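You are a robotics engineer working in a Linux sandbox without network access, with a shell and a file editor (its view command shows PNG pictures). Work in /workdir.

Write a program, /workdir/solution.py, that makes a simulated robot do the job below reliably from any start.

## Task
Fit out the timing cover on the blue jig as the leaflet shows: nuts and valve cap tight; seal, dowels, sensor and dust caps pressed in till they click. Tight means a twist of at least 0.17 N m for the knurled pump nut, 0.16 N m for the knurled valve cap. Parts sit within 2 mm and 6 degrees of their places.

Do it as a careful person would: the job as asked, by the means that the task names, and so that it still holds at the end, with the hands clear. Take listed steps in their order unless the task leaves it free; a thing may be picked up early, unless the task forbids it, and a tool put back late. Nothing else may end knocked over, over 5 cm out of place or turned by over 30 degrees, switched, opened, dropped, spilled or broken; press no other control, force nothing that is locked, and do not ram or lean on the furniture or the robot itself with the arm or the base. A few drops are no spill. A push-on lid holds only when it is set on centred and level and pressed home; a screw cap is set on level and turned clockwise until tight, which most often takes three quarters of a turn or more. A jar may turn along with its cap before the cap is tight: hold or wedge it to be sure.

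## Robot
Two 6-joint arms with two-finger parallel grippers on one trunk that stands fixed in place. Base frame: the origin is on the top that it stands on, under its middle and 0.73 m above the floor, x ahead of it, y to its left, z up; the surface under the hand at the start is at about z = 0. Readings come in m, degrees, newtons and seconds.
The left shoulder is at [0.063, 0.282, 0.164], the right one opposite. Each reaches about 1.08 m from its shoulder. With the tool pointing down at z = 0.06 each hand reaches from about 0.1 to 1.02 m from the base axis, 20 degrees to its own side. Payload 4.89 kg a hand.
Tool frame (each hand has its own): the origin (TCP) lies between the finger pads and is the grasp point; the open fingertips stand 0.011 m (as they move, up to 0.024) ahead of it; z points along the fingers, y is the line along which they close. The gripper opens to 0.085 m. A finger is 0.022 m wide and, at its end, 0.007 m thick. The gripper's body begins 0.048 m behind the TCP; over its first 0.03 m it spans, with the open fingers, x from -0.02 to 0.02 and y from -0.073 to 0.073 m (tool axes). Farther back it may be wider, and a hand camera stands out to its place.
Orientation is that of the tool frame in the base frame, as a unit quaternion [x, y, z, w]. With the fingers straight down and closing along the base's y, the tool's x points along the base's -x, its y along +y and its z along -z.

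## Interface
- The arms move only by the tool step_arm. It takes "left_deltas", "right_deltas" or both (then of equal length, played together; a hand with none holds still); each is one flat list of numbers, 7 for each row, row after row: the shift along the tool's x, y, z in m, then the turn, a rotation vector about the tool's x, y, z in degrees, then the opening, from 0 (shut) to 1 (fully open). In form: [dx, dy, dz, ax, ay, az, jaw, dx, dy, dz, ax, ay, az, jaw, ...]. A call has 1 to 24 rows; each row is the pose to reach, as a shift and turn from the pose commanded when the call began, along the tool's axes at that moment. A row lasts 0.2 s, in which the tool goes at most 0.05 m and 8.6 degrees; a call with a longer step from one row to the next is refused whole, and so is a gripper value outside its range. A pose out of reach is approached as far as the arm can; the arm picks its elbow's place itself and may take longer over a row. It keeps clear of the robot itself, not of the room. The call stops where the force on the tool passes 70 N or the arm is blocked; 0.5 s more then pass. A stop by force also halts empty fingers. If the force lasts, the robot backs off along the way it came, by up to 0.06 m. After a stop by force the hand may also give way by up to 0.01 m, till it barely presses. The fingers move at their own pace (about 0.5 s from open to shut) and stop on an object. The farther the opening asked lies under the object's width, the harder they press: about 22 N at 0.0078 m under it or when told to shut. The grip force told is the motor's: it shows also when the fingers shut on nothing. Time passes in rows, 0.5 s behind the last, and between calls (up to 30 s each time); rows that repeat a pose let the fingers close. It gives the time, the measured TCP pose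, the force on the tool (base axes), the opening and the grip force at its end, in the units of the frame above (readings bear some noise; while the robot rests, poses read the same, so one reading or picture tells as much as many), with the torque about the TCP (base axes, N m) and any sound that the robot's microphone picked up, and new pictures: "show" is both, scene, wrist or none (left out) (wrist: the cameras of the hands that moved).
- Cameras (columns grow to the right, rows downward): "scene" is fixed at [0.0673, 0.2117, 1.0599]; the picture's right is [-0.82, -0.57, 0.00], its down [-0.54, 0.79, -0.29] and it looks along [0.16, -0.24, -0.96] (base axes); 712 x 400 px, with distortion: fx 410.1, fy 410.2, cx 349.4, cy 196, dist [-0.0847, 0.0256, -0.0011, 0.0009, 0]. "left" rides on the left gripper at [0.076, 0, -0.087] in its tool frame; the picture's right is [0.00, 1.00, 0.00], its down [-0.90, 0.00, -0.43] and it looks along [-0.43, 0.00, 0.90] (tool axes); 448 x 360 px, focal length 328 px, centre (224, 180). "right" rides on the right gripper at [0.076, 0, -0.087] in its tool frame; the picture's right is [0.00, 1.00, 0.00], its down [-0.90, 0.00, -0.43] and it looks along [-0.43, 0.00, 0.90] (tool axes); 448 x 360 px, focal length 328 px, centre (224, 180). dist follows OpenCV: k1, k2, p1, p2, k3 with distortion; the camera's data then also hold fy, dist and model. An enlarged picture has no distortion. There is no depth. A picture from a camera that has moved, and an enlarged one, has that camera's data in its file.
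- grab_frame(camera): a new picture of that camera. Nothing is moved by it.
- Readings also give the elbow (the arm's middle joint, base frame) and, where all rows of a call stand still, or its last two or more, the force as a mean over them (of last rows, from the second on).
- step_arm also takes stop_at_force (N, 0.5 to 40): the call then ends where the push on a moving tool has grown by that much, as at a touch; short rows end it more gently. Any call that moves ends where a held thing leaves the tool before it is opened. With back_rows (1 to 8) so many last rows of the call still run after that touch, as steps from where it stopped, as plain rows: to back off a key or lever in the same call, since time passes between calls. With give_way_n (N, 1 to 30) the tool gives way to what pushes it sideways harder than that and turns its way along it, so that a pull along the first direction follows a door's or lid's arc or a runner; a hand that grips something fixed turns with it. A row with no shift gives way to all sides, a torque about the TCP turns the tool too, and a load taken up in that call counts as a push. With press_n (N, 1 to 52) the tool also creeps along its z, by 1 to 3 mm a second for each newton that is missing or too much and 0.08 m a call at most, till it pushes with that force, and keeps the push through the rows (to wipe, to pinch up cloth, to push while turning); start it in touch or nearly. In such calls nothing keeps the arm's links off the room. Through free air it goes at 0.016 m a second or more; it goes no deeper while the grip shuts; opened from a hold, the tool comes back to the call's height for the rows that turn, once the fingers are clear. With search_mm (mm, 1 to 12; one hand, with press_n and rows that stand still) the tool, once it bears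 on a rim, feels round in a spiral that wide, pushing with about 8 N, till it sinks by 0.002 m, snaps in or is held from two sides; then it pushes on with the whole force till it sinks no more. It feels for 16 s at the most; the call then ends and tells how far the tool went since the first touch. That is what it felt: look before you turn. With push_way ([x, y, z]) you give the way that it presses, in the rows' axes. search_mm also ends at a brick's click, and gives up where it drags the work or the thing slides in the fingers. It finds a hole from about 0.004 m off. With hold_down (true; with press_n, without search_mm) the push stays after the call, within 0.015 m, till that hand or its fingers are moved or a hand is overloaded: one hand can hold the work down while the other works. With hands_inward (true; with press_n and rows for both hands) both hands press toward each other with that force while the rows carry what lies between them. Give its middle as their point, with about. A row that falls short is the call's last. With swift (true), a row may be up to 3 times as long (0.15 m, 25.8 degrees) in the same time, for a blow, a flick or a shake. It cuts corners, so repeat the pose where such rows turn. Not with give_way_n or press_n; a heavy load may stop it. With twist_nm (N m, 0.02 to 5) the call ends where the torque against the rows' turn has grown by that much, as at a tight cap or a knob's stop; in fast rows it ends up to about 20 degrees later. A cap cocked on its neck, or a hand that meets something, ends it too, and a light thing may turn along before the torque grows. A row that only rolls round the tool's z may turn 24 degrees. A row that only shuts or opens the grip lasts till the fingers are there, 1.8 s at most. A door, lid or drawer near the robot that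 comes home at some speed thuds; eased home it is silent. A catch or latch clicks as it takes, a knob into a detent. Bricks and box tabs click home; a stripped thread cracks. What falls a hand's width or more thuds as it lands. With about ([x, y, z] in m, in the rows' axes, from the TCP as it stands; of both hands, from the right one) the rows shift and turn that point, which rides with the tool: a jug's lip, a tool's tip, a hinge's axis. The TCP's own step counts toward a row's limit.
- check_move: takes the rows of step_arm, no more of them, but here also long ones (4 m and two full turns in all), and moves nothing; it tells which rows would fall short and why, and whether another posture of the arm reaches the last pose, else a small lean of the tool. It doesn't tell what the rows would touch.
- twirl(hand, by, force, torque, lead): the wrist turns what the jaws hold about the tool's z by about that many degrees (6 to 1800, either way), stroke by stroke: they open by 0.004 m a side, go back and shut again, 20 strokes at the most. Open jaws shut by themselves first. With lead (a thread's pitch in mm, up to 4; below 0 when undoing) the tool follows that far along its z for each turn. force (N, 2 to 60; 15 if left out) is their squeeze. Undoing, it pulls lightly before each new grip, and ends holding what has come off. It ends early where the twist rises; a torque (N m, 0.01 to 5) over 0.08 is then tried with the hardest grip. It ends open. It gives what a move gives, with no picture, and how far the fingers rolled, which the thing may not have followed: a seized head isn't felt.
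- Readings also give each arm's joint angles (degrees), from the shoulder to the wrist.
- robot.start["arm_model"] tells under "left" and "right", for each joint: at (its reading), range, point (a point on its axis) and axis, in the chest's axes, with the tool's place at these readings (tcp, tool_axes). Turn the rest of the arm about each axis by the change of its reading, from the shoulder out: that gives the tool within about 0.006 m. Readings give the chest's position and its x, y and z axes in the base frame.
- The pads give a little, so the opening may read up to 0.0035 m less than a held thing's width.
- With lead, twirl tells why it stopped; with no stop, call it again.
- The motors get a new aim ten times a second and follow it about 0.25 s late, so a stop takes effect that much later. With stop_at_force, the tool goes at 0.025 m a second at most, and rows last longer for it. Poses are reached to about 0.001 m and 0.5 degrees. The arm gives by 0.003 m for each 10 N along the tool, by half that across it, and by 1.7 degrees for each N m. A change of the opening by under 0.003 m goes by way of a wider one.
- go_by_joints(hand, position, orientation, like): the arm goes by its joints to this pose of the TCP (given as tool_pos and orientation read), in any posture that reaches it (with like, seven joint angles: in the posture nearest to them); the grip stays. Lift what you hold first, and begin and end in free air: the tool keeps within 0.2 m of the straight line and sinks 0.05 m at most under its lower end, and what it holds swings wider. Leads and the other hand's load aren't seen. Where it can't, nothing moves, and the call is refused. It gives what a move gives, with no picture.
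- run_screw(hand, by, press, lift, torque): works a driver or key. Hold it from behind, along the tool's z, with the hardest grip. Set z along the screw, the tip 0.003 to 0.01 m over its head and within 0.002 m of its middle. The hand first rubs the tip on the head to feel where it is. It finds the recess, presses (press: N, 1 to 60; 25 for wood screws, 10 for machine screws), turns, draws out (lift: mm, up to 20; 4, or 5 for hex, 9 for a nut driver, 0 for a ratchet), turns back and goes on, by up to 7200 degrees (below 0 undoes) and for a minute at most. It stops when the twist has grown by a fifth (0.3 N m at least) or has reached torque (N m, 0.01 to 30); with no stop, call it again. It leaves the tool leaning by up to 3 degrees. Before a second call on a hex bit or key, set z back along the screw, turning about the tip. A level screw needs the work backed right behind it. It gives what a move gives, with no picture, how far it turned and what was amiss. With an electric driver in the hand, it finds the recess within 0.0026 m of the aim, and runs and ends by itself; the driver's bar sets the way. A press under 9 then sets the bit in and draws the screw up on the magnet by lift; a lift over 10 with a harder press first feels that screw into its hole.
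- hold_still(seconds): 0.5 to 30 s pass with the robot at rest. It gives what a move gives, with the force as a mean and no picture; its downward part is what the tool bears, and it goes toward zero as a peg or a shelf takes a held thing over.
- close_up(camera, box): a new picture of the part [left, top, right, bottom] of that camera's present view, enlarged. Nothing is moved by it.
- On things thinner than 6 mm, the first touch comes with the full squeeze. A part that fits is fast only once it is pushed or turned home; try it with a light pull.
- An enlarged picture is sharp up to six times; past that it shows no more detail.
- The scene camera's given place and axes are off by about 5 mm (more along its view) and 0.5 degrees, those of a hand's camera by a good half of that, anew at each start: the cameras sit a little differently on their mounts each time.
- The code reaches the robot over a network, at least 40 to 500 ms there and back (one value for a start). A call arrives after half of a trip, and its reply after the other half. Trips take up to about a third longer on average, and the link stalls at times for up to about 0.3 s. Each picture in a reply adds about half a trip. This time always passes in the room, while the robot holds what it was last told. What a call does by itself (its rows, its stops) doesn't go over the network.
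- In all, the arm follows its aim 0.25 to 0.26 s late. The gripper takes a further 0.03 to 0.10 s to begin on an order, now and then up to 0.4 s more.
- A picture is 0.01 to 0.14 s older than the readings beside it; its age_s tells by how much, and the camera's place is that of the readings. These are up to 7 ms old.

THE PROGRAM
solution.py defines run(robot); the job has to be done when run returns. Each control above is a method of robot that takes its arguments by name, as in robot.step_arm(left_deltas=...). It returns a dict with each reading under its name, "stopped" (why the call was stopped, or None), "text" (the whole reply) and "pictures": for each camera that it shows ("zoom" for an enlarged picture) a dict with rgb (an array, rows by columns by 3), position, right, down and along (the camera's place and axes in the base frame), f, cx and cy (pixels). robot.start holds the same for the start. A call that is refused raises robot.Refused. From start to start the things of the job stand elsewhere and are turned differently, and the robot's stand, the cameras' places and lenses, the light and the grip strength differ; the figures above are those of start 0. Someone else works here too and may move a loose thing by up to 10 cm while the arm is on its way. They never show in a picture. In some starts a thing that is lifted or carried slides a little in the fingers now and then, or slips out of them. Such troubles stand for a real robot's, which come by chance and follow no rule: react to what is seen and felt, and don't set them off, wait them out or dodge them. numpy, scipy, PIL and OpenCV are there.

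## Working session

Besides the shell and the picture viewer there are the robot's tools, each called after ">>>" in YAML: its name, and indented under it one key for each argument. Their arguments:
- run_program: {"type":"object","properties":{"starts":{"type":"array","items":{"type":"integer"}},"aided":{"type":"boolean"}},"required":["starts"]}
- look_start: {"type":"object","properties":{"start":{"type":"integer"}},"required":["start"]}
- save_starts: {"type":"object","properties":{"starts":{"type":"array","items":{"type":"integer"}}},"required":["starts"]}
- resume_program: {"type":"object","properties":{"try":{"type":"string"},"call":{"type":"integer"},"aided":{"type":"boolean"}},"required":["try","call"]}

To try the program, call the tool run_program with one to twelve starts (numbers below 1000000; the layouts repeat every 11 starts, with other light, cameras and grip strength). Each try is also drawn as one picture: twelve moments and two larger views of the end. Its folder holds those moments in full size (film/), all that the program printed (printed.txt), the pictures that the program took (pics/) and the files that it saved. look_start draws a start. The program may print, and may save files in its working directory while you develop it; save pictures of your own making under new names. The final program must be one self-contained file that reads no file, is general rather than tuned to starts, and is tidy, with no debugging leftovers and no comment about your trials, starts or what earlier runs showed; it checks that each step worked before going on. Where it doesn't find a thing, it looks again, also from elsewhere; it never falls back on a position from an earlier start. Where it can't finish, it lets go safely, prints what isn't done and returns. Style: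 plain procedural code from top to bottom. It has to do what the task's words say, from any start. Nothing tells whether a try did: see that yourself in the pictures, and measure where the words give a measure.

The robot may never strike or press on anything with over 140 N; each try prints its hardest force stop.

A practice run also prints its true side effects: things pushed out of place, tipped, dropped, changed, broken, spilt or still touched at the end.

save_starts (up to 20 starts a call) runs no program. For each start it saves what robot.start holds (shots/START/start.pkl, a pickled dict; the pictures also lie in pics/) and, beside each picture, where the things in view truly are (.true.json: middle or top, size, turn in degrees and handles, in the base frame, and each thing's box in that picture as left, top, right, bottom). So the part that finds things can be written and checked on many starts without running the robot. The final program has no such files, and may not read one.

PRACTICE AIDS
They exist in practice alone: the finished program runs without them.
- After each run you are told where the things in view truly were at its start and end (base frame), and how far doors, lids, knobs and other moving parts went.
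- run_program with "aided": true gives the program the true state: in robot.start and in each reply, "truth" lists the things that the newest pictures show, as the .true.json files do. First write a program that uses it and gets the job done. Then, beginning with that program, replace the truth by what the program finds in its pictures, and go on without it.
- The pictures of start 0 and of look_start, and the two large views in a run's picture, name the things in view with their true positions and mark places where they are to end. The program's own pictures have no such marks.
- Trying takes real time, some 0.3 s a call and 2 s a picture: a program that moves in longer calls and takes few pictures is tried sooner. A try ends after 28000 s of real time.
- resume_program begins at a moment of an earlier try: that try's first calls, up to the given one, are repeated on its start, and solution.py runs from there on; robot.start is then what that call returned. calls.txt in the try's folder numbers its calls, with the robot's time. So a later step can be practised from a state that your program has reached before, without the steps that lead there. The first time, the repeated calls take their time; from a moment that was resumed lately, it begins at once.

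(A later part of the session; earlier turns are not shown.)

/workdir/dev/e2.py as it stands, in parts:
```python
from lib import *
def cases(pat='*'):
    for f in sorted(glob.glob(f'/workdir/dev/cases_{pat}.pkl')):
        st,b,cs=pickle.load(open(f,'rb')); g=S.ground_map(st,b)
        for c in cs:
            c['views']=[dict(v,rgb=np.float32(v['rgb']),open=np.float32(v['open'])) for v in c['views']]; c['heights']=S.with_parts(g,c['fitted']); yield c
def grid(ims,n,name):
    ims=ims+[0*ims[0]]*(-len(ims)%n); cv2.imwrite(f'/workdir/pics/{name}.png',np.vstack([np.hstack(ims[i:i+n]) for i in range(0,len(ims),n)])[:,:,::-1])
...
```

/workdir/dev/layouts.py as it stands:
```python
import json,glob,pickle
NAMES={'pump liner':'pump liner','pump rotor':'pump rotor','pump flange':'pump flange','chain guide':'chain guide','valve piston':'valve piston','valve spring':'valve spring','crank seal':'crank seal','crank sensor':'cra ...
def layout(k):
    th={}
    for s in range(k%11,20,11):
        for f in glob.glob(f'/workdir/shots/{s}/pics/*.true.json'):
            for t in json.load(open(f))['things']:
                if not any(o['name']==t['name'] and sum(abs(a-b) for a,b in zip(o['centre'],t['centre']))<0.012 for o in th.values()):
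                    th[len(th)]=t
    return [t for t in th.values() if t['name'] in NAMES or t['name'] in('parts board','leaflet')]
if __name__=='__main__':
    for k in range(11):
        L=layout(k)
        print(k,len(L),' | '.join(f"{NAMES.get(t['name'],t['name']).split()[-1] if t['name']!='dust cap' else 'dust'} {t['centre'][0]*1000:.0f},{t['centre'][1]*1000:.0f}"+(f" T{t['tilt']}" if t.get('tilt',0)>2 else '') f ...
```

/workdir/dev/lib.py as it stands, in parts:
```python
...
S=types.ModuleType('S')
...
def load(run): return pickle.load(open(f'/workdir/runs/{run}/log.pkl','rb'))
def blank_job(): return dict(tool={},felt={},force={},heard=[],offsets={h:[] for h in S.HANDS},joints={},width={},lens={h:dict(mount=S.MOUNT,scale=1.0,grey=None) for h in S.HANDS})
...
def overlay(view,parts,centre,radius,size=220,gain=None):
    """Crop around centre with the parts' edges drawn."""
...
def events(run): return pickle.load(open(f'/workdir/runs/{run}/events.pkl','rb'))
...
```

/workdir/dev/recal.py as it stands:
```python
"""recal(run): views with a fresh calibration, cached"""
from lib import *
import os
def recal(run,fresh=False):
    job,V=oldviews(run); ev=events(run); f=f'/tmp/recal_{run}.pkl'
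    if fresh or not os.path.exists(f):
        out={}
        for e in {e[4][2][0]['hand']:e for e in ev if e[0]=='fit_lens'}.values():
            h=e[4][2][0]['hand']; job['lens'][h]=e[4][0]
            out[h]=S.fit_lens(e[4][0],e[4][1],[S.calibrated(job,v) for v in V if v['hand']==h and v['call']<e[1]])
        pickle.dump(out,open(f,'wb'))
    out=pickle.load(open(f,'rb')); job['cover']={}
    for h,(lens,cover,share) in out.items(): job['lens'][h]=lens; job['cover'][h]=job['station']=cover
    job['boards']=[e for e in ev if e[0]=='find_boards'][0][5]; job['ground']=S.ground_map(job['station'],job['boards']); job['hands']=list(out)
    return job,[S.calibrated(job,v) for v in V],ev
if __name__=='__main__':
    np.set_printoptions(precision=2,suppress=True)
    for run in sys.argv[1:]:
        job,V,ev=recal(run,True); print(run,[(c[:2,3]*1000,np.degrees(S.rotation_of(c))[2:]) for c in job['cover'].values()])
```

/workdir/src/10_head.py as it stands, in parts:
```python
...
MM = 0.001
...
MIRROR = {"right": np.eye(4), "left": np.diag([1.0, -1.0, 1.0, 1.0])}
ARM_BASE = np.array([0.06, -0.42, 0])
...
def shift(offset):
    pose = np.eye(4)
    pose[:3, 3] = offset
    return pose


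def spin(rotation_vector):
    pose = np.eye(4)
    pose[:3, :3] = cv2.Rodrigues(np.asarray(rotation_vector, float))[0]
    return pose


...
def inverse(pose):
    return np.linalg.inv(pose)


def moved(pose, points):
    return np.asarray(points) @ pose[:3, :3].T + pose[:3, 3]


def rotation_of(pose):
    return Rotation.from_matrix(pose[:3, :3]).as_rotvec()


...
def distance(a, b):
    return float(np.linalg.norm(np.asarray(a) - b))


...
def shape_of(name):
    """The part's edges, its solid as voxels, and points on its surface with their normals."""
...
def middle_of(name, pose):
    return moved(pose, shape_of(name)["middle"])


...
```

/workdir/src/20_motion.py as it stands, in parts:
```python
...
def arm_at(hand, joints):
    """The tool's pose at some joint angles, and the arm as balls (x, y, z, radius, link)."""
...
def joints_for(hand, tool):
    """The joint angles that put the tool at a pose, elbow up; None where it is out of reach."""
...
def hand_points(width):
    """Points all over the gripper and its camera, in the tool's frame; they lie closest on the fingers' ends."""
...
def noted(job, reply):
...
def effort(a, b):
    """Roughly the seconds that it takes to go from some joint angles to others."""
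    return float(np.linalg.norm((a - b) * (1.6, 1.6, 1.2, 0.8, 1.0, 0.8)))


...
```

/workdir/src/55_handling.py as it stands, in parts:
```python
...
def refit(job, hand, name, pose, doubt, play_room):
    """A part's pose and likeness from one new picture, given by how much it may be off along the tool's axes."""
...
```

```bash
cd /workdir/dev; cat > g1.py <<'E'
"""Builds a test set of in-hand glimpses."""
from recal import *
for run in sys.argv[1:]:
    job,V,ev=recal(run); cases=[]
    for e in ev:
        if e[0]!='glimpse': continue
        v=[v for v in V if e[1]<=v['call']<e[2]][0]; held=e[3]['held'][e[4][0]]; spot=S.middle_of(held['name'],v['tool']@held['pose'])
        T=[t for t in v['truth'] if NAMES.get(t['name'])==held['name'] and S.distance(t['centre'],spot)<.03]
        cases.append(dict(run=run,call=e[1],name=held['name'],held=held['pose'],first='glimpse' not in held,spot=spot,truth=T[0] if T else None,views=[dict(v,rgb=np.uint8(v['rgb']),open=np.uint8(v['open']))],fitted=[]))
    pickle.dump((job['station'],job['boards'],cases),open(f'/workdir/dev/glimpse_{run}.pkl','wb'))
E
sed -i "s/def cases(pat='\*'):/def cases(pat='*',kind='cases'):/; s#dev/cases_{pat}#dev/{kind}_{pat}#" e2.py
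python g1.py 011_start30 011_start24 & python g1.py 011_start23; wait
cat > g2.py <<'E'
from e2 import *
np.set_printoptions(precision=1,suppress=True,linewidth=200)
ims=[]
for c in cases('*','glimpse'):
    if c['name'] not in sys.argv[1:]: continue
    v=c['views'][0]; S.take_view=lambda *a:v; name=c['name']; job=dict(fixed=c['heights'])
    p,s=S.refit(job,None,name,v['tool']@c['held'],(1*MM,.5*MM,.5*MM),(.3,3,10))
    print(c['run'],c['call'],name,(p-c['held'])[:3,3]*1000,np.degrees(S.rotation_of(p@S.inverse(c['held']))),round(s,2),c['truth'] and ((np.array(c['truth']['centre'])-c['spot'])@v['tool'][:3,:3]*1000,c['truth']['yaw'],c['truth']['tilt']),np.degrees(S.rotation_of(v['tool']@c['held']))[2:])
    ims.append(overlay(v,[(name,v['tool']@c['held'])],c['spot'],S.shape_of(name)['radius']+6*MM,260))
grid(ims[:24],6,'e2')
E
python g2.py "pump flange" "valve piston" "crank seal"
```

```text
011_start23 117 crank seal [-0.2 -0.1  0.1] [ 0.3  0.4 -1.7] 0.65 (array([ 0.3, -0.1,  0.1]), 153.0, 1) [-1.8]
011_start23 122 crank seal [-0.1 -0.1  0. ] [ 0.2  0.6 -2.1] 0.47 (array([ 0. ,  0.2, -0.4]), 135.0, 1) [-19.8]
011_start23 125 crank seal [-0.3 -0.1  0.1] [0.2 0.  6.3] 0.56 (array([-0.1, -0.2,  0.3]), 135.0, 0) [-19.7]
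011_start23 227 pump flange [0.  0.1 0.2] [ 0.   0.5 -0.1] 0.68 (array([0.5, 9.6, 0.6]), -23.0, 0) [67.5]
011_start23 232 pump flange [-0.6  0.1  0.3] [ 0.1 -0.2 -7.7] 0.63 (array([ 1.2, 10.2,  1. ]), -83.0, 0) [0.2]
011_start23 236 pump flange [ 0.2 -0.1  0. ] [ 0.   0.9 -0.4] 0.42 (array([ 1.1, 10.1,  0. ]), -82.0, 2) [0.4]
011_start23 297 valve piston [0.1 0.2 0.1] [-0.  -0.6 -1.5] 0.68 (array([0.7, 0.3, 1. ]), 120.0, 0) [1.4]
011_start24 131 crank seal [-0.2  0.1 -0.1] [-0.1 -0.4 -4.7] 0.62 (array([ 0.7, -0. , -0.6]), -124.0, 2) [10.9]
011_start24 136 crank seal [-0.3  0.1 -0.1] [-0.1 -0.5  0.6] 0.52 (array([ 0.4, -0.6, -0.1]), -144.0, 0) [-10.]
011_start24 140 crank seal [ 0.6  0.1 -0.3] [-0.   2.2 -0.9] 0.6 (array([0.3, 0.4, 0.3]), -144.0, 8) [-10.5]
011_start24 420 valve piston [-5.1 -0.7 -0.7] [ 0.1 -8.3 -5.2] 0.72 (array([ 0.6, -0.5,  0.6]), 45.0, 1) [-6.5]
011_start24 425 valve piston [ 0.8 -0.5 -0.3] [-0.3  0.2  7.4] 0.55 (array([ 0.9, -0.2,  0.5]), 31.0, 1) [-20.2]
011_start24 429 valve piston [ 0.1  0.4 -0. ] [ 0.1  0.9 -4.2] 0.83 (array([0.5, 0.1, 0. ]), 37.0, 2) [-20.2]
011_start30 139 crank seal [-0.2  0.   0.3] [-0.1 -0.2  1.1] 0.52 (array([ 0.3, -0.2,  0.3]), 165.0, 0) [-1.3]
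011_start30 144 crank seal [-0.2  0.1  0.3] [-0.  -0.   1.6] 0.45 (array([ 0. , -0.1,  0.4]), 126.0, 0) [-40.1]
011_start30 147 crank seal [-0.2  0.1  0.2] [-0.  -0.  10.1] 0.57 (array([0.3, 0.3, 0.6]), 126.0, 0) [-40.1]
011_start30 272 pump flange [-0.2  0.   0.5] [ 0.1 -0.9  0.4] 0.64 (array([ 1.9, 10.5,  0.1]), -36.0, 0) [55.1]
011_start30 277 pump flange [0.5 0.2 0.6] [ 0.  -1.3  1.8] 0.62 (array([2.3, 9.5, 1.9]), -92.0, 2) [0.3]
011_start30 281 pump flange [0.7 0.1 0.5] [ 0.1 -0.9  1.8] 0.68 (array([1.9, 9.5, 1. ]), -90.0, 0) [2.3]
011_start30 483 valve piston [-4.8  0.2 -0.3] [-0.  -7.5  5.9] 0.76 (array([ 0.9, -0.8,  0.9]), -38.0, 1) [13.1]
011_start30 488 valve piston [ 1.  -0.1  0.2] [ 0.5  0.9 -9.8] 0.52 (array([ 1. , -0.3,  0.3]), -11.0, 1) [40.]
011_start30 492 valve piston [-0.4  0.3  0.1] [ 0.  -1.1 -2. ] 0.45 (array([0.3, 0.3, 0.7]), -11.0, 1) [40.]
```

View /workdir/pics/e2.png

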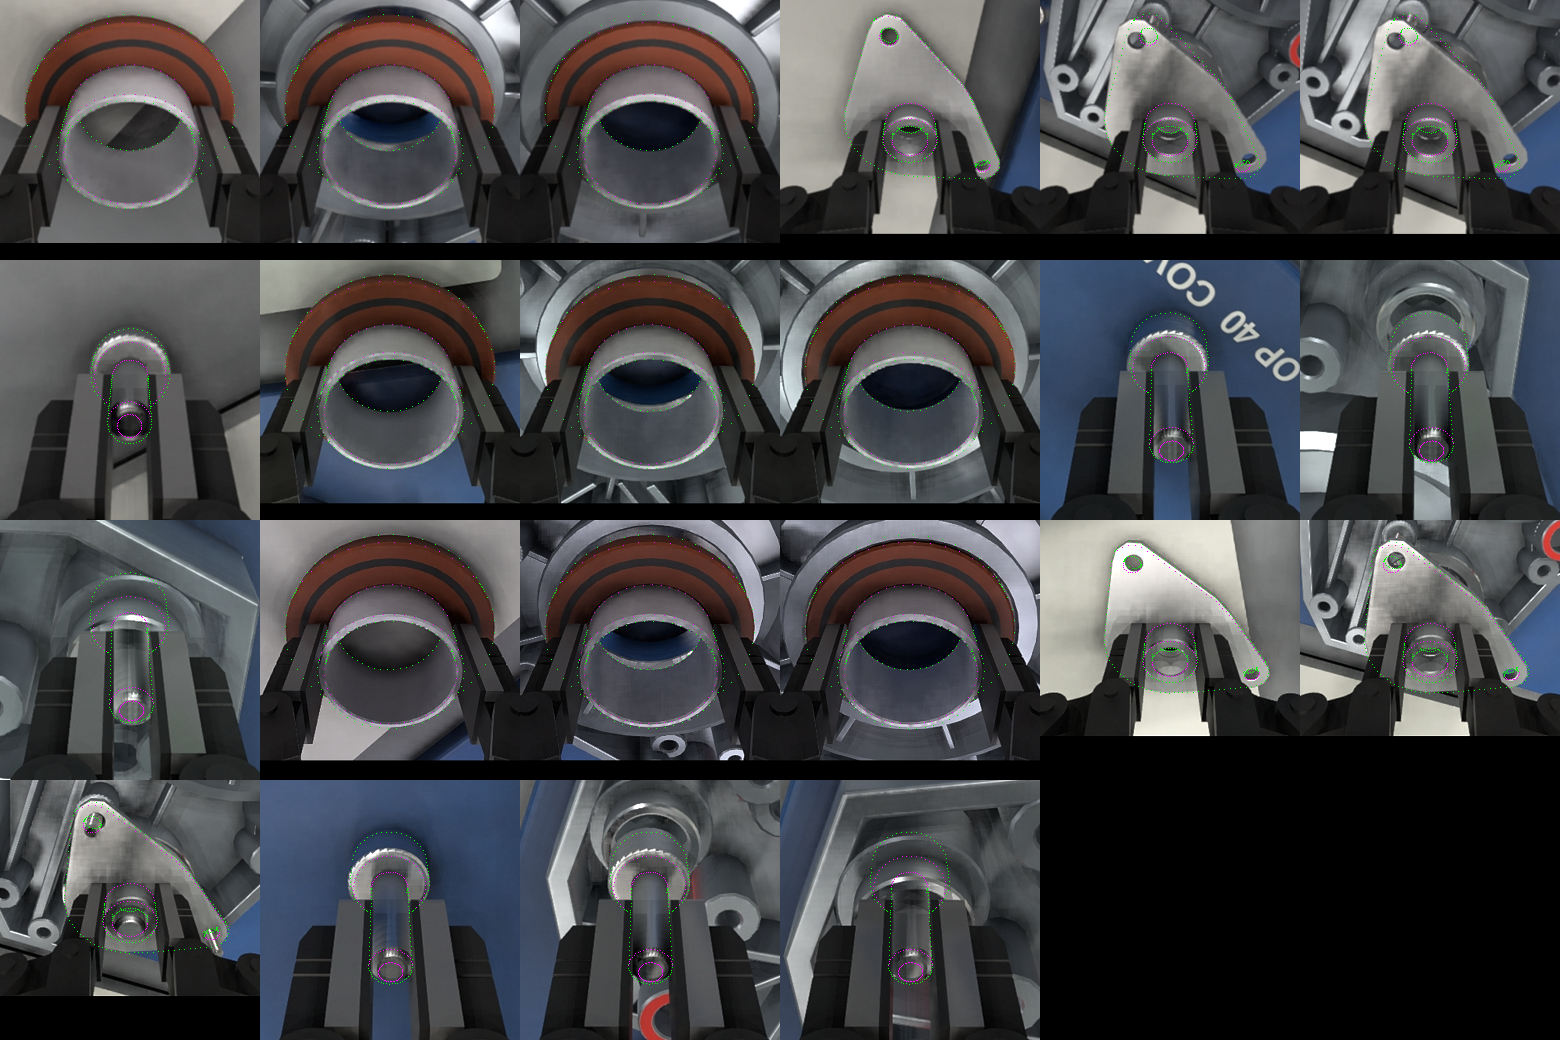

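```bash
cd /workdir/dev; cat show.py; python show.py 011_start24 208 215; python show.py 011_start23 294 300;python show.py 011_start23 311 315; python - <<'E'
from lib import *
ims=[]
for run,cs in (('011_start24',(208,211)),('011_start23',(294,297,311))):
    log=load(run)
    for c in cs: ims.append(list(log[c][2]['pictures'].values())[0]['rgb'][::1,60:-60])
cv2.imwrite('../pics/a.png',np.hstack(ims)[:,:,::-1])
E
```

```text
"""show.py RUN a b : readings of calls a..b"""
from lib import *
np.set_printoptions(precision=1,suppress=True,linewidth=200)
log=load(sys.argv[1]); job=blank_job()
for i in range(int(sys.argv[2]),min(int(sys.argv[3])+1,len(log))):
    n,k,r,_=log[i]; S.noted(job,r)
    h=k.get('hand') or k.get('camera') or ('left' if 'left_deltas' in k else 'right')
    if 't' not in r:
        if n!='check_move': print(i,n)
        continue
    extra=[l for l in r['text'].split('\n') if not l.startswith(('t:','left_','right_','chest'))]
    T=job['felt'][h]
    print(i,'%.0f'%r['t'],{a:b for a,b in k.items() if 'deltas' not in a and a not in('hand','push_way','about','swift')} or '',T[:3,3]*1000,'F',np.array(r[h+'_contact_force']),'T',r[h+'_torque'],'w%.1f'%(1000*r[h+'_gripper_width']),'j6 %.0f'%r[h+'_joint angles'][6],' | '.join(extra).replace("the force on the tool changed by as much as was asked; the commanded pose now lies on the row's line, as far along as the tool got",'touch')[:400])
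208 close_up
209 284 {'stop_at_force': 4} [ 222.4 -237.8   61.3] F [-0.3 -0.3  0. ] T [0.02, 0.0, 0.0] w27.8 j6 -148 right joints allow a turn about the tool's z of: [320.0, -20.0]
210 285  [ 222.4 -237.8   61.4] F [-0.8  0.2 -0.5] T [0.02, 0.01, 0.02] w14.1 j6 -148 right joints allow a turn about the tool's z of: [320.0, -20.0]
211 close_up
212 288  [ 222.  -237.8  119.6] F [-0.1  0.5  0.2] T [0.0, -0.01, 0.0] w0.1 j6 -148 right joints allow a turn about the tool's z of: [320.0, -20.0]
294 close_up
295 567 {'stop_at_force': 4} [183.3 159.9  54. ] F [-0.6  0.1  0.6] T [0.0, -0.04, 0.02] w21.9 j6 6 left joints allow a turn about the tool's z of: [180.0, -160.0]
296 569  [183.3 159.8  54. ] F [ 0.  -0.1  0.2] T [0.03, -0.01, -0.01] w8.4 j6 6 left joints allow a turn about the tool's z of: [180.0, -160.0]
297 close_up
298 572  [182.9 159.6 123.2] F [ 0.7 -0.5 -0.6] T [0.02, 0.02, 0.01] w0.0 j6 6 left joints allow a turn about the tool's z of: [180.0, -160.0]
300 575  [196.8 114.  180.8] F [ 0.2 -0.1  0.2] T [0.02, -0.01, 0.0] w84.9 j6 2 left joints allow a turn about the tool's z of: [170.0, -170.0]
311 close_up
312 626 {'stop_at_force': 4} [224.7  77.1  51.7] F [-0.6 -0.6  1.4] T [0.02, -0.02, 0.02] w0.0 j6 120 left joints allow a turn about the tool's z of: [290.0, -50.0] | stopped in row 9 (left hand): touch
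313 628  [224.7  77.1  51.6] F [ 0.1  0.1 -0.5] T [0.03, 0.01, 0.03] w30.0 j6 120 left joints allow a turn about the tool's z of: [290.0, -50.0]
314 630  [221.9  71.4  96.4] F [ 0.3  0.  -0.4] T [0.01, -0.01, 0.0] w30.0 j6 121 left joints allow a turn about the tool's z of: [290.0, -50.0]
```

View /workdir/pics/a.png

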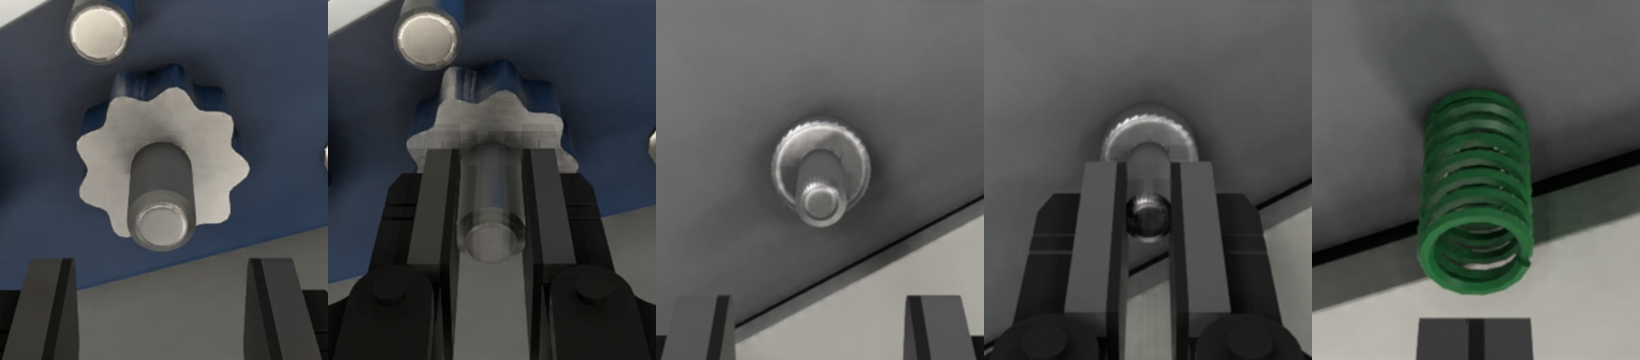

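```bash
cd /workdir/dev; cat > a14.py <<'E'
from lib import *
for run in sys.argv[1:]:
    log=load(run); out=[]
    for e in events(run):
        if e[0]!='pick_up': continue
        h=e[4][1]['hand']; rs=[log[i][2] for i in range(e[1],e[2]) if log[i][0]=='step_arm'][-2:]
        out.append(e[4][0]['name'][-6:]+' '+'>'.join(f"{r[h+'_gripper_width']*1000:.1f}/{r[h+'_grasp_force']:.0f}" for r in rs))
    print(run,*out,sep=' | ')
E
python a14.py 011_start23 011_start24 011_start30
cat > b1.py <<'E'
"""refusals vs. model"""
from lib import *
import re
np.set_printoptions(precision=0,suppress=True,linewidth=200)
def gaps(hand,tool):
    j=S.joints_for(hand,tool); arm=S.arm_at(hand,j)[1]; P=S.moved(tool,S.hand_points(.04)); P=np.c_[P,np.zeros(len(P))]
    g=lambda a,b:(S.cdist(a[:,:3],b[:,:3])-a[:,3:4]-b[:,3]).min()*1000
    return j,[g(arm,S.POST),g(P,S.POST)]+[g(P,arm[arm[:,4]==k]) for k in (0,1,2,4)]+[g(arm[arm[:,4]>=5],arm[arm[:,4]==k]) for k in (0,1,2)]
if __name__=='__main__':
  for run in sys.argv[1:]:
    log=load(run); job=blank_job(); last=None
    for i,(n,k,r,_) in enumerate(log):
        if n=='check_move' and "robot's body" in r['text']:
            hand='left' if 'left_deltas' in k else 'right'; R=np.reshape(k[hand+'_deltas'],(-1,7)); m=int(re.search(r'row (\d+):',r['text'])[1])
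            T=job['felt'][hand]@S.shift(R[m-1,:3])@S.spin(np.radians(R[m-1,3:6])); j,g=gaps(hand,T)
            if last is None or S.effort(j,last)>.3: print(run[-2:],i,hand[0],m,len(R),T[:3,3]*1000,np.degrees(j),np.array(g),re.search(r'short by ([^;)]*)',r['text'])[1][:15])
            last=j
        S.noted(job,r)
E
python b1.py 011_start23 011_start24 011_start30
```

```text
011_start23 | k seal 49.6/44>49.6/43 |  liner 52.7/43>52.7/44 |  rotor 13.6/44>13.6/44 | flange 24.1/44>23.2/44 | mp nut 23.3/44>23.3/44 | piston 8.4/44>0.0/32 | spring 30.0/0>30.0/0 | ve cap 35.7/44>35.7/44 | dowel 11.6/44>11.6/43 | dowel 11.9/44>11.9/44 | sensor 20.0/44>20.0/44 | st cap 20.9/44>20.9/44 | st cap 20.7/43>20.7/44
011_start24 | k seal 49.6/44>49.6/43 |  liner 52.7/44>52.7/44 |  rotor 14.1/44>0.1/34 | flange 38.8/0>38.8/0 | mp nut 23.0/44>23.0/44 | mp nut 23.1/44>23.1/44 | piston 8.3/44>8.3/44 | spring 15.5/44>15.5/44
011_start30 | k seal 49.5/21>49.5/21 |  guide 24.8/21>24.8/21 |  liner 52.4/21>52.4/21 |  rotor 14.2/20>14.2/21 | flange 23.2/21>23.2/20 | mp nut 23.9/20>23.9/20 | mp nut 24.4/21>24.4/21 | piston 8.7/21>8.7/20 | spring 16.1/21>16.1/20 | ve cap 35.6/20>35.6/21 | dowel 11.9/21>11.9/21 | dowel 11.8/21>11.8/21 | st cap 20.6/21>20.6/21 | st cap 20.7/20>20.7/21
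23 86 l 15 17 [266. 501. 134.] [ -74.  -45.  146.   90.   80. -138.] [ 91. 462.  85.  25.  33. 152. 123.  66.  75.] 0.004 m and 1.0
23 141 l 16 16 [195. 613.  39.] [-90. -29. 159. 131.  90. -31.] [227. 490.  68.  35.  48.  92.  43.  38.  28.] 0.004 m and 0.0
23 145 l 18 18 [195. 613.  39.] [-90. -29. 159. 131.  90. 149.] [227. 533. 113.  73.  81. 115.  43.  38.  28.] 0.004 m and 0.0
24 154 l 18 18 [283. 333.  29.] [-13. -25. 160. 136.  90. -62.] [155. 315.  75.  71.  82.  91.  39.  32.  24.] 0.009 m and 0.0
24 158 l 22 22 [283. 333.  29.] [-13. -25. 160. 136.  90. 118.] [155. 315. 113.  74.  82. 117.  39.  32.  24.] 0.01 m and 0.0 
24 213 r 20 20 [ 353. -492.  133.] [-40. -41. 160. 148.  90.  -0.] [ 58. 411.  99.  64.  72. 115.  39.  29.  23.] 0.011 m and 0.0
24 442 r 19 19 [ 118. -177.   99.] [ 46. -47. 160. 129.  92.   6.] [139.  96.  79.  27.  37. 119.  42.  37.  28.] 0.008 m and 0.0
24 481 r 2 10 [ 206. -484.   98.] [-59. -42. 151.  96. 100. 144.] [ 85. 426.  68.  25.  32.  99.  83.  54.  64.] 0.003 m and 2.0
30 160 l 17 17 [139. 278. 102.] [ 37. -49. 155. 104. 106.  97.] [189. 143.  39.  20.  36.  87.  75.  56.  63.] 0.002 m and 5.0
30 677 l 15 15 [264. 500.  46.] [-59. -36. 160. 124.  90. 129.] [121. 447.  95.  49.  60. 118.  38.  35.  25.] 0.012 m and 0.0
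30 681 l 24 24 [260. 497.  49.] [-60. -39. 160. 121.  90.  98.] [104. 440.  90.  38.  47. 115.  38.  36.  25.] 0.013 m and 0.0
30 685 l 18 18 [263. 504.  46.] [-60. -36. 160. 124.  90. 157.] [121. 458.  94.  55.  62. 115.  38.  35.  25.] 0.011 m and 0.0
30 689 l 20 20 [264. 501.  46.] [-59. -36. 160. 124.  90. -42.] [122. 431.  53.  24.  46.  91.  38.  35.  25.] 0.013 m and 0.0
30 693 l 24 24 [260. 498.  49.] [-60. -39. 160. 121.  90. -72.] [105. 439.  57.  39.  46.  91.  38.  36.  26.] 0.012 m and 0.0
30 697 l 23 23 [257. 499.  51.] [-61. -41. 160. 120.  90.  66.] [ 95. 439.  73.  34.  43. 127.  37.  36.  25.] 0.014 m and 0.0
30 701 l 18 18 [257. 499.  51.] [-61. -41. 160. 120.  90. -94.] [ 95. 439.  79.  35.  44. 105.  37.  36.  25.] 0.012 m and 0.0
30 705 l 21 21 [257. 499.  51.] [ -61.  -41.  160.  120.   90. -124.] [ 95. 443.  75.  37.  48. 132.  37.  36.  25.] 0.015 m and 0.0
30 709 l 24 24 [257. 499.  51.] [ -61.  -41.  160.  120.   90. -154.] [ 95. 451.  74.  45.  52. 132.  37.  36.  25.] 0.014 m and 0.0
30 713 l 13 13 [257. 499.  46.] [-61. -40. 161. 121.  90.  36.] [100. 416.  73.  11.  25. 133.  33.  32.  22.] 0.017 m and 0.0
30 717 l 11 17 [262. 492.  94.] [-52. -44. 155. 113.  94.   9.] [ 67. 406.  69.  15.  26. 118.  76.  75.  61.] 0.005 m and 6.0
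```

```bash
cd /workdir/dev; cat > b2.py <<'E'
from b1 import *
D=[]
for run in sorted(glob.glob('/workdir/runs/0*')):
    run=run.split('/')[-1]
    if int(run[:3])<7: continue
    log=load(run); job=blank_job()
    for i,(n,k,r,_) in enumerate(log):
        if n=='check_move' and 'joint 6' not in r['text']:
            hand='left' if 'left_deltas' in k else 'right'; R=np.reshape(k[hand+'_deltas'],(-1,7)); m=int(re.search(r'row (\d+):',r['text'])[1]) if 'fall short' in r['text'] else 99
            for q,row in enumerate(R[:m]):
                T=job['felt'][hand]@S.shift(row[:3])@S.spin(np.radians(row[3:6])); T=S.MIRROR[hand]@T@S.MIRROR[hand]
                if S.distance(T[:2,3],S.ARM_BASE[:2])<.33: D.append((T,q==m-1))
        S.noted(job,r)
pickle.dump(D,open('/tmp/body.pkl','wb'))
E
python b2.py; python - <<'E'
from b1 import *
D=pickle.load(open('/tmp/body.pkl','rb')); A=[]
for T,bad in D:
    j,g=gaps('right',T); arm=S.arm_at('right',j)[1]; b=arm[arm[:,4]==1]; P=S.hand_points(.04); d=S.cdist(S.moved(T,P),b[:,:3]); i,k=np.unravel_index(d.argmin(),d.shape)
    A.append(np.r_[bad,np.degrees(j),g,P[i]*1000,k])
A=np.array(A); print(len(A),np.sort(A[A[:,0]==0,3])[-5:].round(1).tolist())
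B=A[(A[:,3]<158.3)&((A[:,0]==1)|(A[:,10]<27))]; B=B[np.argsort(B[:,10])]
keep=[0]+[i for i in range(1,len(B)) if abs(B[i]-B[i-1]).max()>4]
print(B[keep][::1][:70].astype(int))
E
```

```text
11620 [158.5, 158.7, 159.1, 159.1, 159.1]
[[  1  71 -32 ...  52 -15   3]
 [  1  99 -33 ...  52 -15   2]
 [  0  36 -47 ... -25 -75   3]
 ...
 [  1  28 -45 ... -70 -50   2]
 [  0  30 -50 ...  25 -75   3]
 [  0 -55 -43 ...  25 -75   3]]
```

```bash
cd /workdir/dev; cat > b3.py <<'E'
from b1 import *
from scipy.optimize import minimize
D=pickle.load(open('/tmp/body.pkl','rb')); R=[]
for T,bad in D:
    j,g=gaps('right',T)
    if np.degrees(j[2])<158 and g[3]<70 and g[0]>20 and g[1]>20:
        arm=S.arm_at('right',j)[1]; R.append((bad,S.moved(S.inverse(T),arm[arm[:,4]==1,:3])*1000,g[3],np.degrees(j)))
bad=np.array([r[0] for r in R]); g=np.array([r[2] for r in R])
print(len(R),bad.sum()); print('bad',np.histogram(g[bad],range(0,75,5))[0]); print('ok ',np.histogram(g[~bad],range(0,75,5))[0])
j6=np.array([abs(r[3][5]) for r in R])
for a in range(0,180,20):
    m=(j6>=a)&(j6<a+20); print(a,'bad max',np.sort(g[m&bad])[-3:],'ok min',np.sort(g[m&~bad])[:3])
E
python b3.py
```

```text
2720 75
bad [ 0  2 12 13 28 18  2  0  0  0  0  0  0  0]
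ok  [  0   1  14  69 112 185 238 296 240 271 274 321 292 332]
0 bad max [12. 14. 15.] ok min [14. 15. 15.]
20 bad max [18. 21. 21.] ok min [ 9. 11. 11.]
40 bad max [] ok min [12. 16. 18.]
60 bad max [] ok min [15. 16. 16.]
80 bad max [22. 24. 34.] ok min [20. 21. 21.]
100 bad max [22. 22. 22.] ok min [16. 17. 17.]
120 bad max [29. 29. 32.] ok min [22. 25. 27.]
140 bad max [27. 29. 30.] ok min [22. 22. 22.]
160 bad max [25.] ok min [23. 25. 27.]
```

```bash
cd /workdir/dev; python - <<'E'
from lib import *
log=load('011_start24'); r=log[490][2]; print(r['stopped'],[k for k in r if not k.startswith(('left_','right_'))]); print([l[-300:] for l in r['text'].split('\n') if 'reach' in l])
E
python show.py 011_start30 363 370; python show.py 011_start30 457 461;  python show.py 011_start24 304 309; python show.py 011_start30 551 556;  python show.py 011_start30 578 583
```

```text
None ['stopped', 'text', 't', 'right hand out of reach, approached as far as the arm can', "right joints allow a turn about the tool's z of", 'chest position', 'chest axes', 'truth', 'pictures']
["right hand out of reach, approached as far as the arm can: row 1 (row 1: the arm would meet the robot's body; short by 0.004 m and 3.0 degrees)"]
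363 620  [ 396.1 -138.    83. ] F [-0.8  0.5  1.3] T [-0.02, 0.0, 0.04] w24.7 j6 12 right joints allow a turn about the tool's z of: [160.0, -180.0]
364 625 {'twist_nm': 0.25} [ 395.7 -138.3   82.3] F [-0.7 -2.9 -0.8] T [-0.11, -0.03, -0.04] w24.7 j6 162 right joints allow a turn about the tool's z of: [10.0, -330.0]
365 626  [ 395.7 -138.3   82.3] F [-0.1  0.4  0.4] T [0.01, -0.02, -0.03] w39.7 j6 162 right joints allow a turn about the tool's z of: [10.0, -330.0]
366 631  [ 396.4 -137.5   82.9] F [-0.7  0.3 -0.1] T [0.04, 0.03, 0.05] w39.7 j6 12 right joints allow a turn about the tool's z of: [160.0, -180.0]
367 632  [ 396.5 -138.    83.1] F [-0.2 -0.6  1.1] T [-0.05, -0.03, -0.04] w25.0 j6 12 right joints allow a turn about the tool's z of: [160.0, -180.0]
368 637 {'twist_nm': 0.25} [ 396.2 -137.9   82.5] F [-0.1  0.8  0.6] T [-0.07, -0.09, -0.17] w23.2 j6 122 right joints allow a turn about the tool's z of: [50.0, -290.0] | stopped in row 17 (right hand): the torque grew by the amount asked; the commanded pose is now the measured one
369 638 {'seconds': 1} [ 396.2 -137.9   82.5] F [ 2.7  3.2 -0.3] T [-0.03, 0.15, -0.13] w23.2 j6 122 
370 640  [ 396.2 -137.9   82.5] F [-0.2  0.8 -0.3] T [-0.01, 0.01, 0.0] w39.9 j6 122 right joints allow a turn about the tool's z of: [50.0, -290.0]
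457 847  [ 318.9 -101.8   83.6] F [ 0.5 -0.4  0. ] T [-0.02, 0.03, 0.01] w39.4 j6 -48 right joints allow a turn about the tool's z of: [220.0, -120.0]
458 848  [ 318.9 -101.8   83.6] F [-0.7  1.4 -0.1] T [0.0, 0.03, 0.02] w24.8 j6 -48 right joints allow a turn about the tool's z of: [220.0, -120.0]
459 852 {'twist_nm': 0.25} [ 318.5 -100.7   82.7] F [ 0.5  1.3 -0.4] T [-0.01, 0.03, -0.13] w23.2 j6 49 right joints allow a turn about the tool's z of: [120.0, -220.0] | stopped in row 14 (right hand): the torque grew by the amount asked; the commanded pose is now the measured one
460 854 {'seconds': 1} [ 318.5 -100.7   82.7] F [0.8 0.1 0.1] T [-0.1, -0.12, 0.03] w23.2 j6 49 
461 855  [ 318.5 -100.7   82.7] F [ 0.1  0.4 -1. ] T [-0.01, -0.01, -0.01] w40.3 j6 49 right joints allow a turn about the tool's z of: [120.0, -220.0]
304 497  [ 396.4 -238.    83. ] F [ 0.   0.2 -0.1] T [-0.02, -0.01, 0.0] w40.6 j6 168 right joints allow a turn about the tool's z of: [0.0, -340.0]
305 502  [ 396.1 -238.2   83.4] F [0.2 0.3 0.3] T [0.03, 0.02, -0.02] w40.6 j6 18 right joints allow a turn about the tool's z of: [150.0, -190.0]
306 503  [ 396.2 -238.    83.5] F [0.3 1.7 1.4] T [0.0, 0.01, -0.02] w24.7 j6 18 right joints allow a turn about the tool's z of: [150.0, -190.0]
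307 506 {'twist_nm': 0.25} [ 396.2 -238.    83.2] F [ 0.5 -0.2  0.5] T [0.04, -0.04, -0.14] w24.7 j6 78 right joints allow a turn about the tool's z of: [90.0, -250.0] | stopped in row 9 (right hand): the torque grew by the amount asked; the commanded pose is now the measured one
308 507 {'seconds': 1} [ 396.2 -238.    83.2] F [ 0.6  0.  -0.5] T [0.02, 0.01, -0.07] w24.7 j6 78 
309 508  [ 396.2 -238.    83.2] F [ 0.3 -0.3 -0.2] T [0.0, 0.02, -0.02] w39.2 j6 78 right joints allow a turn about the tool's z of: [90.0, -250.0]
551 close_up
552 1021  [221.5 -20.   81.6] F [0.3 0.5 0.5] T [-0.06, -0.01, 0.0] w35.6 j6 -0 right joints allow a turn about the tool's z of: [170.0, -170.0]
553 1026 {'twist_nm': 0.25} [218.3 -27.   81.1] F [ 0.1  4.8 -2.3] T [-0.03, -0.01, 0.03] w35.6 j6 145 right joints allow a turn about the tool's z of: [30.0, -320.0]
554 1027  [218.3 -27.   81.1] F [-0.4 -0.1  0.3] T [-0.03, 0.0, 0.03] w49.3 j6 145 right joints allow a turn about the tool's z of: [30.0, -320.0]
555 1032  [222.3 -19.5  81.2] F [-0.2 -0.2 -0.2] T [-0.01, 0.01, 0.02] w49.3 j6 -0 right joints allow a turn about the tool's z of: [170.0, -170.0]
556 1034  [222.2 -19.4  81.4] F [ 0.3 -0.2  0.8] T [0.02, 0.0, 0.03] w36.0 j6 -0 right joints allow a turn about the tool's z of: [170.0, -170.0]
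578 1100  [218.5 -27.5  77. ] F [ 0.6 -0.4  0.6] T [-0.01, 0.0, 0.0] w48.8 j6 145 right joints allow a turn about the tool's z of: [30.0, -320.0]
579 1105  [221.4 -19.6  77.5] F [-0.1  0.3 -0.8] T [-0.02, -0.01, 0.01] w48.8 j6 -0 right joints allow a turn about the tool's z of: [170.0, -170.0]
580 1106  [221.7 -19.8  77.7] F [ 0.4 -0.9  3.2] T [0.0, -0.01, 0.01] w35.9 j6 -0 right joints allow a turn about the tool's z of: [170.0, -170.0]
581 1107 {'twist_nm': 0.25} [222.9 -21.1  77.3] F [ 0.8 -0.7 -0.8] T [0.03, 0.0, -0.23] w35.9 j6 19 right joints allow a turn about the tool's z of: [150.0, -190.0] | stopped in row 4 (right hand): the torque grew by the amount asked; the commanded pose is now the measured one
582 1109 {'seconds': 1} [222.9 -21.1  77.3] F [0.3 0.9 0. ] T [0.02, -0.01, -0.2] w35.9 j6 19 
583 1110  [222.9 -21.1  77.3] F [ 0.1 -0.1  0.4] T [0.02, -0.01, 0.02] w50.2 j6 19 right joints allow a turn about the tool's z of: [150.0, -190.0]
```

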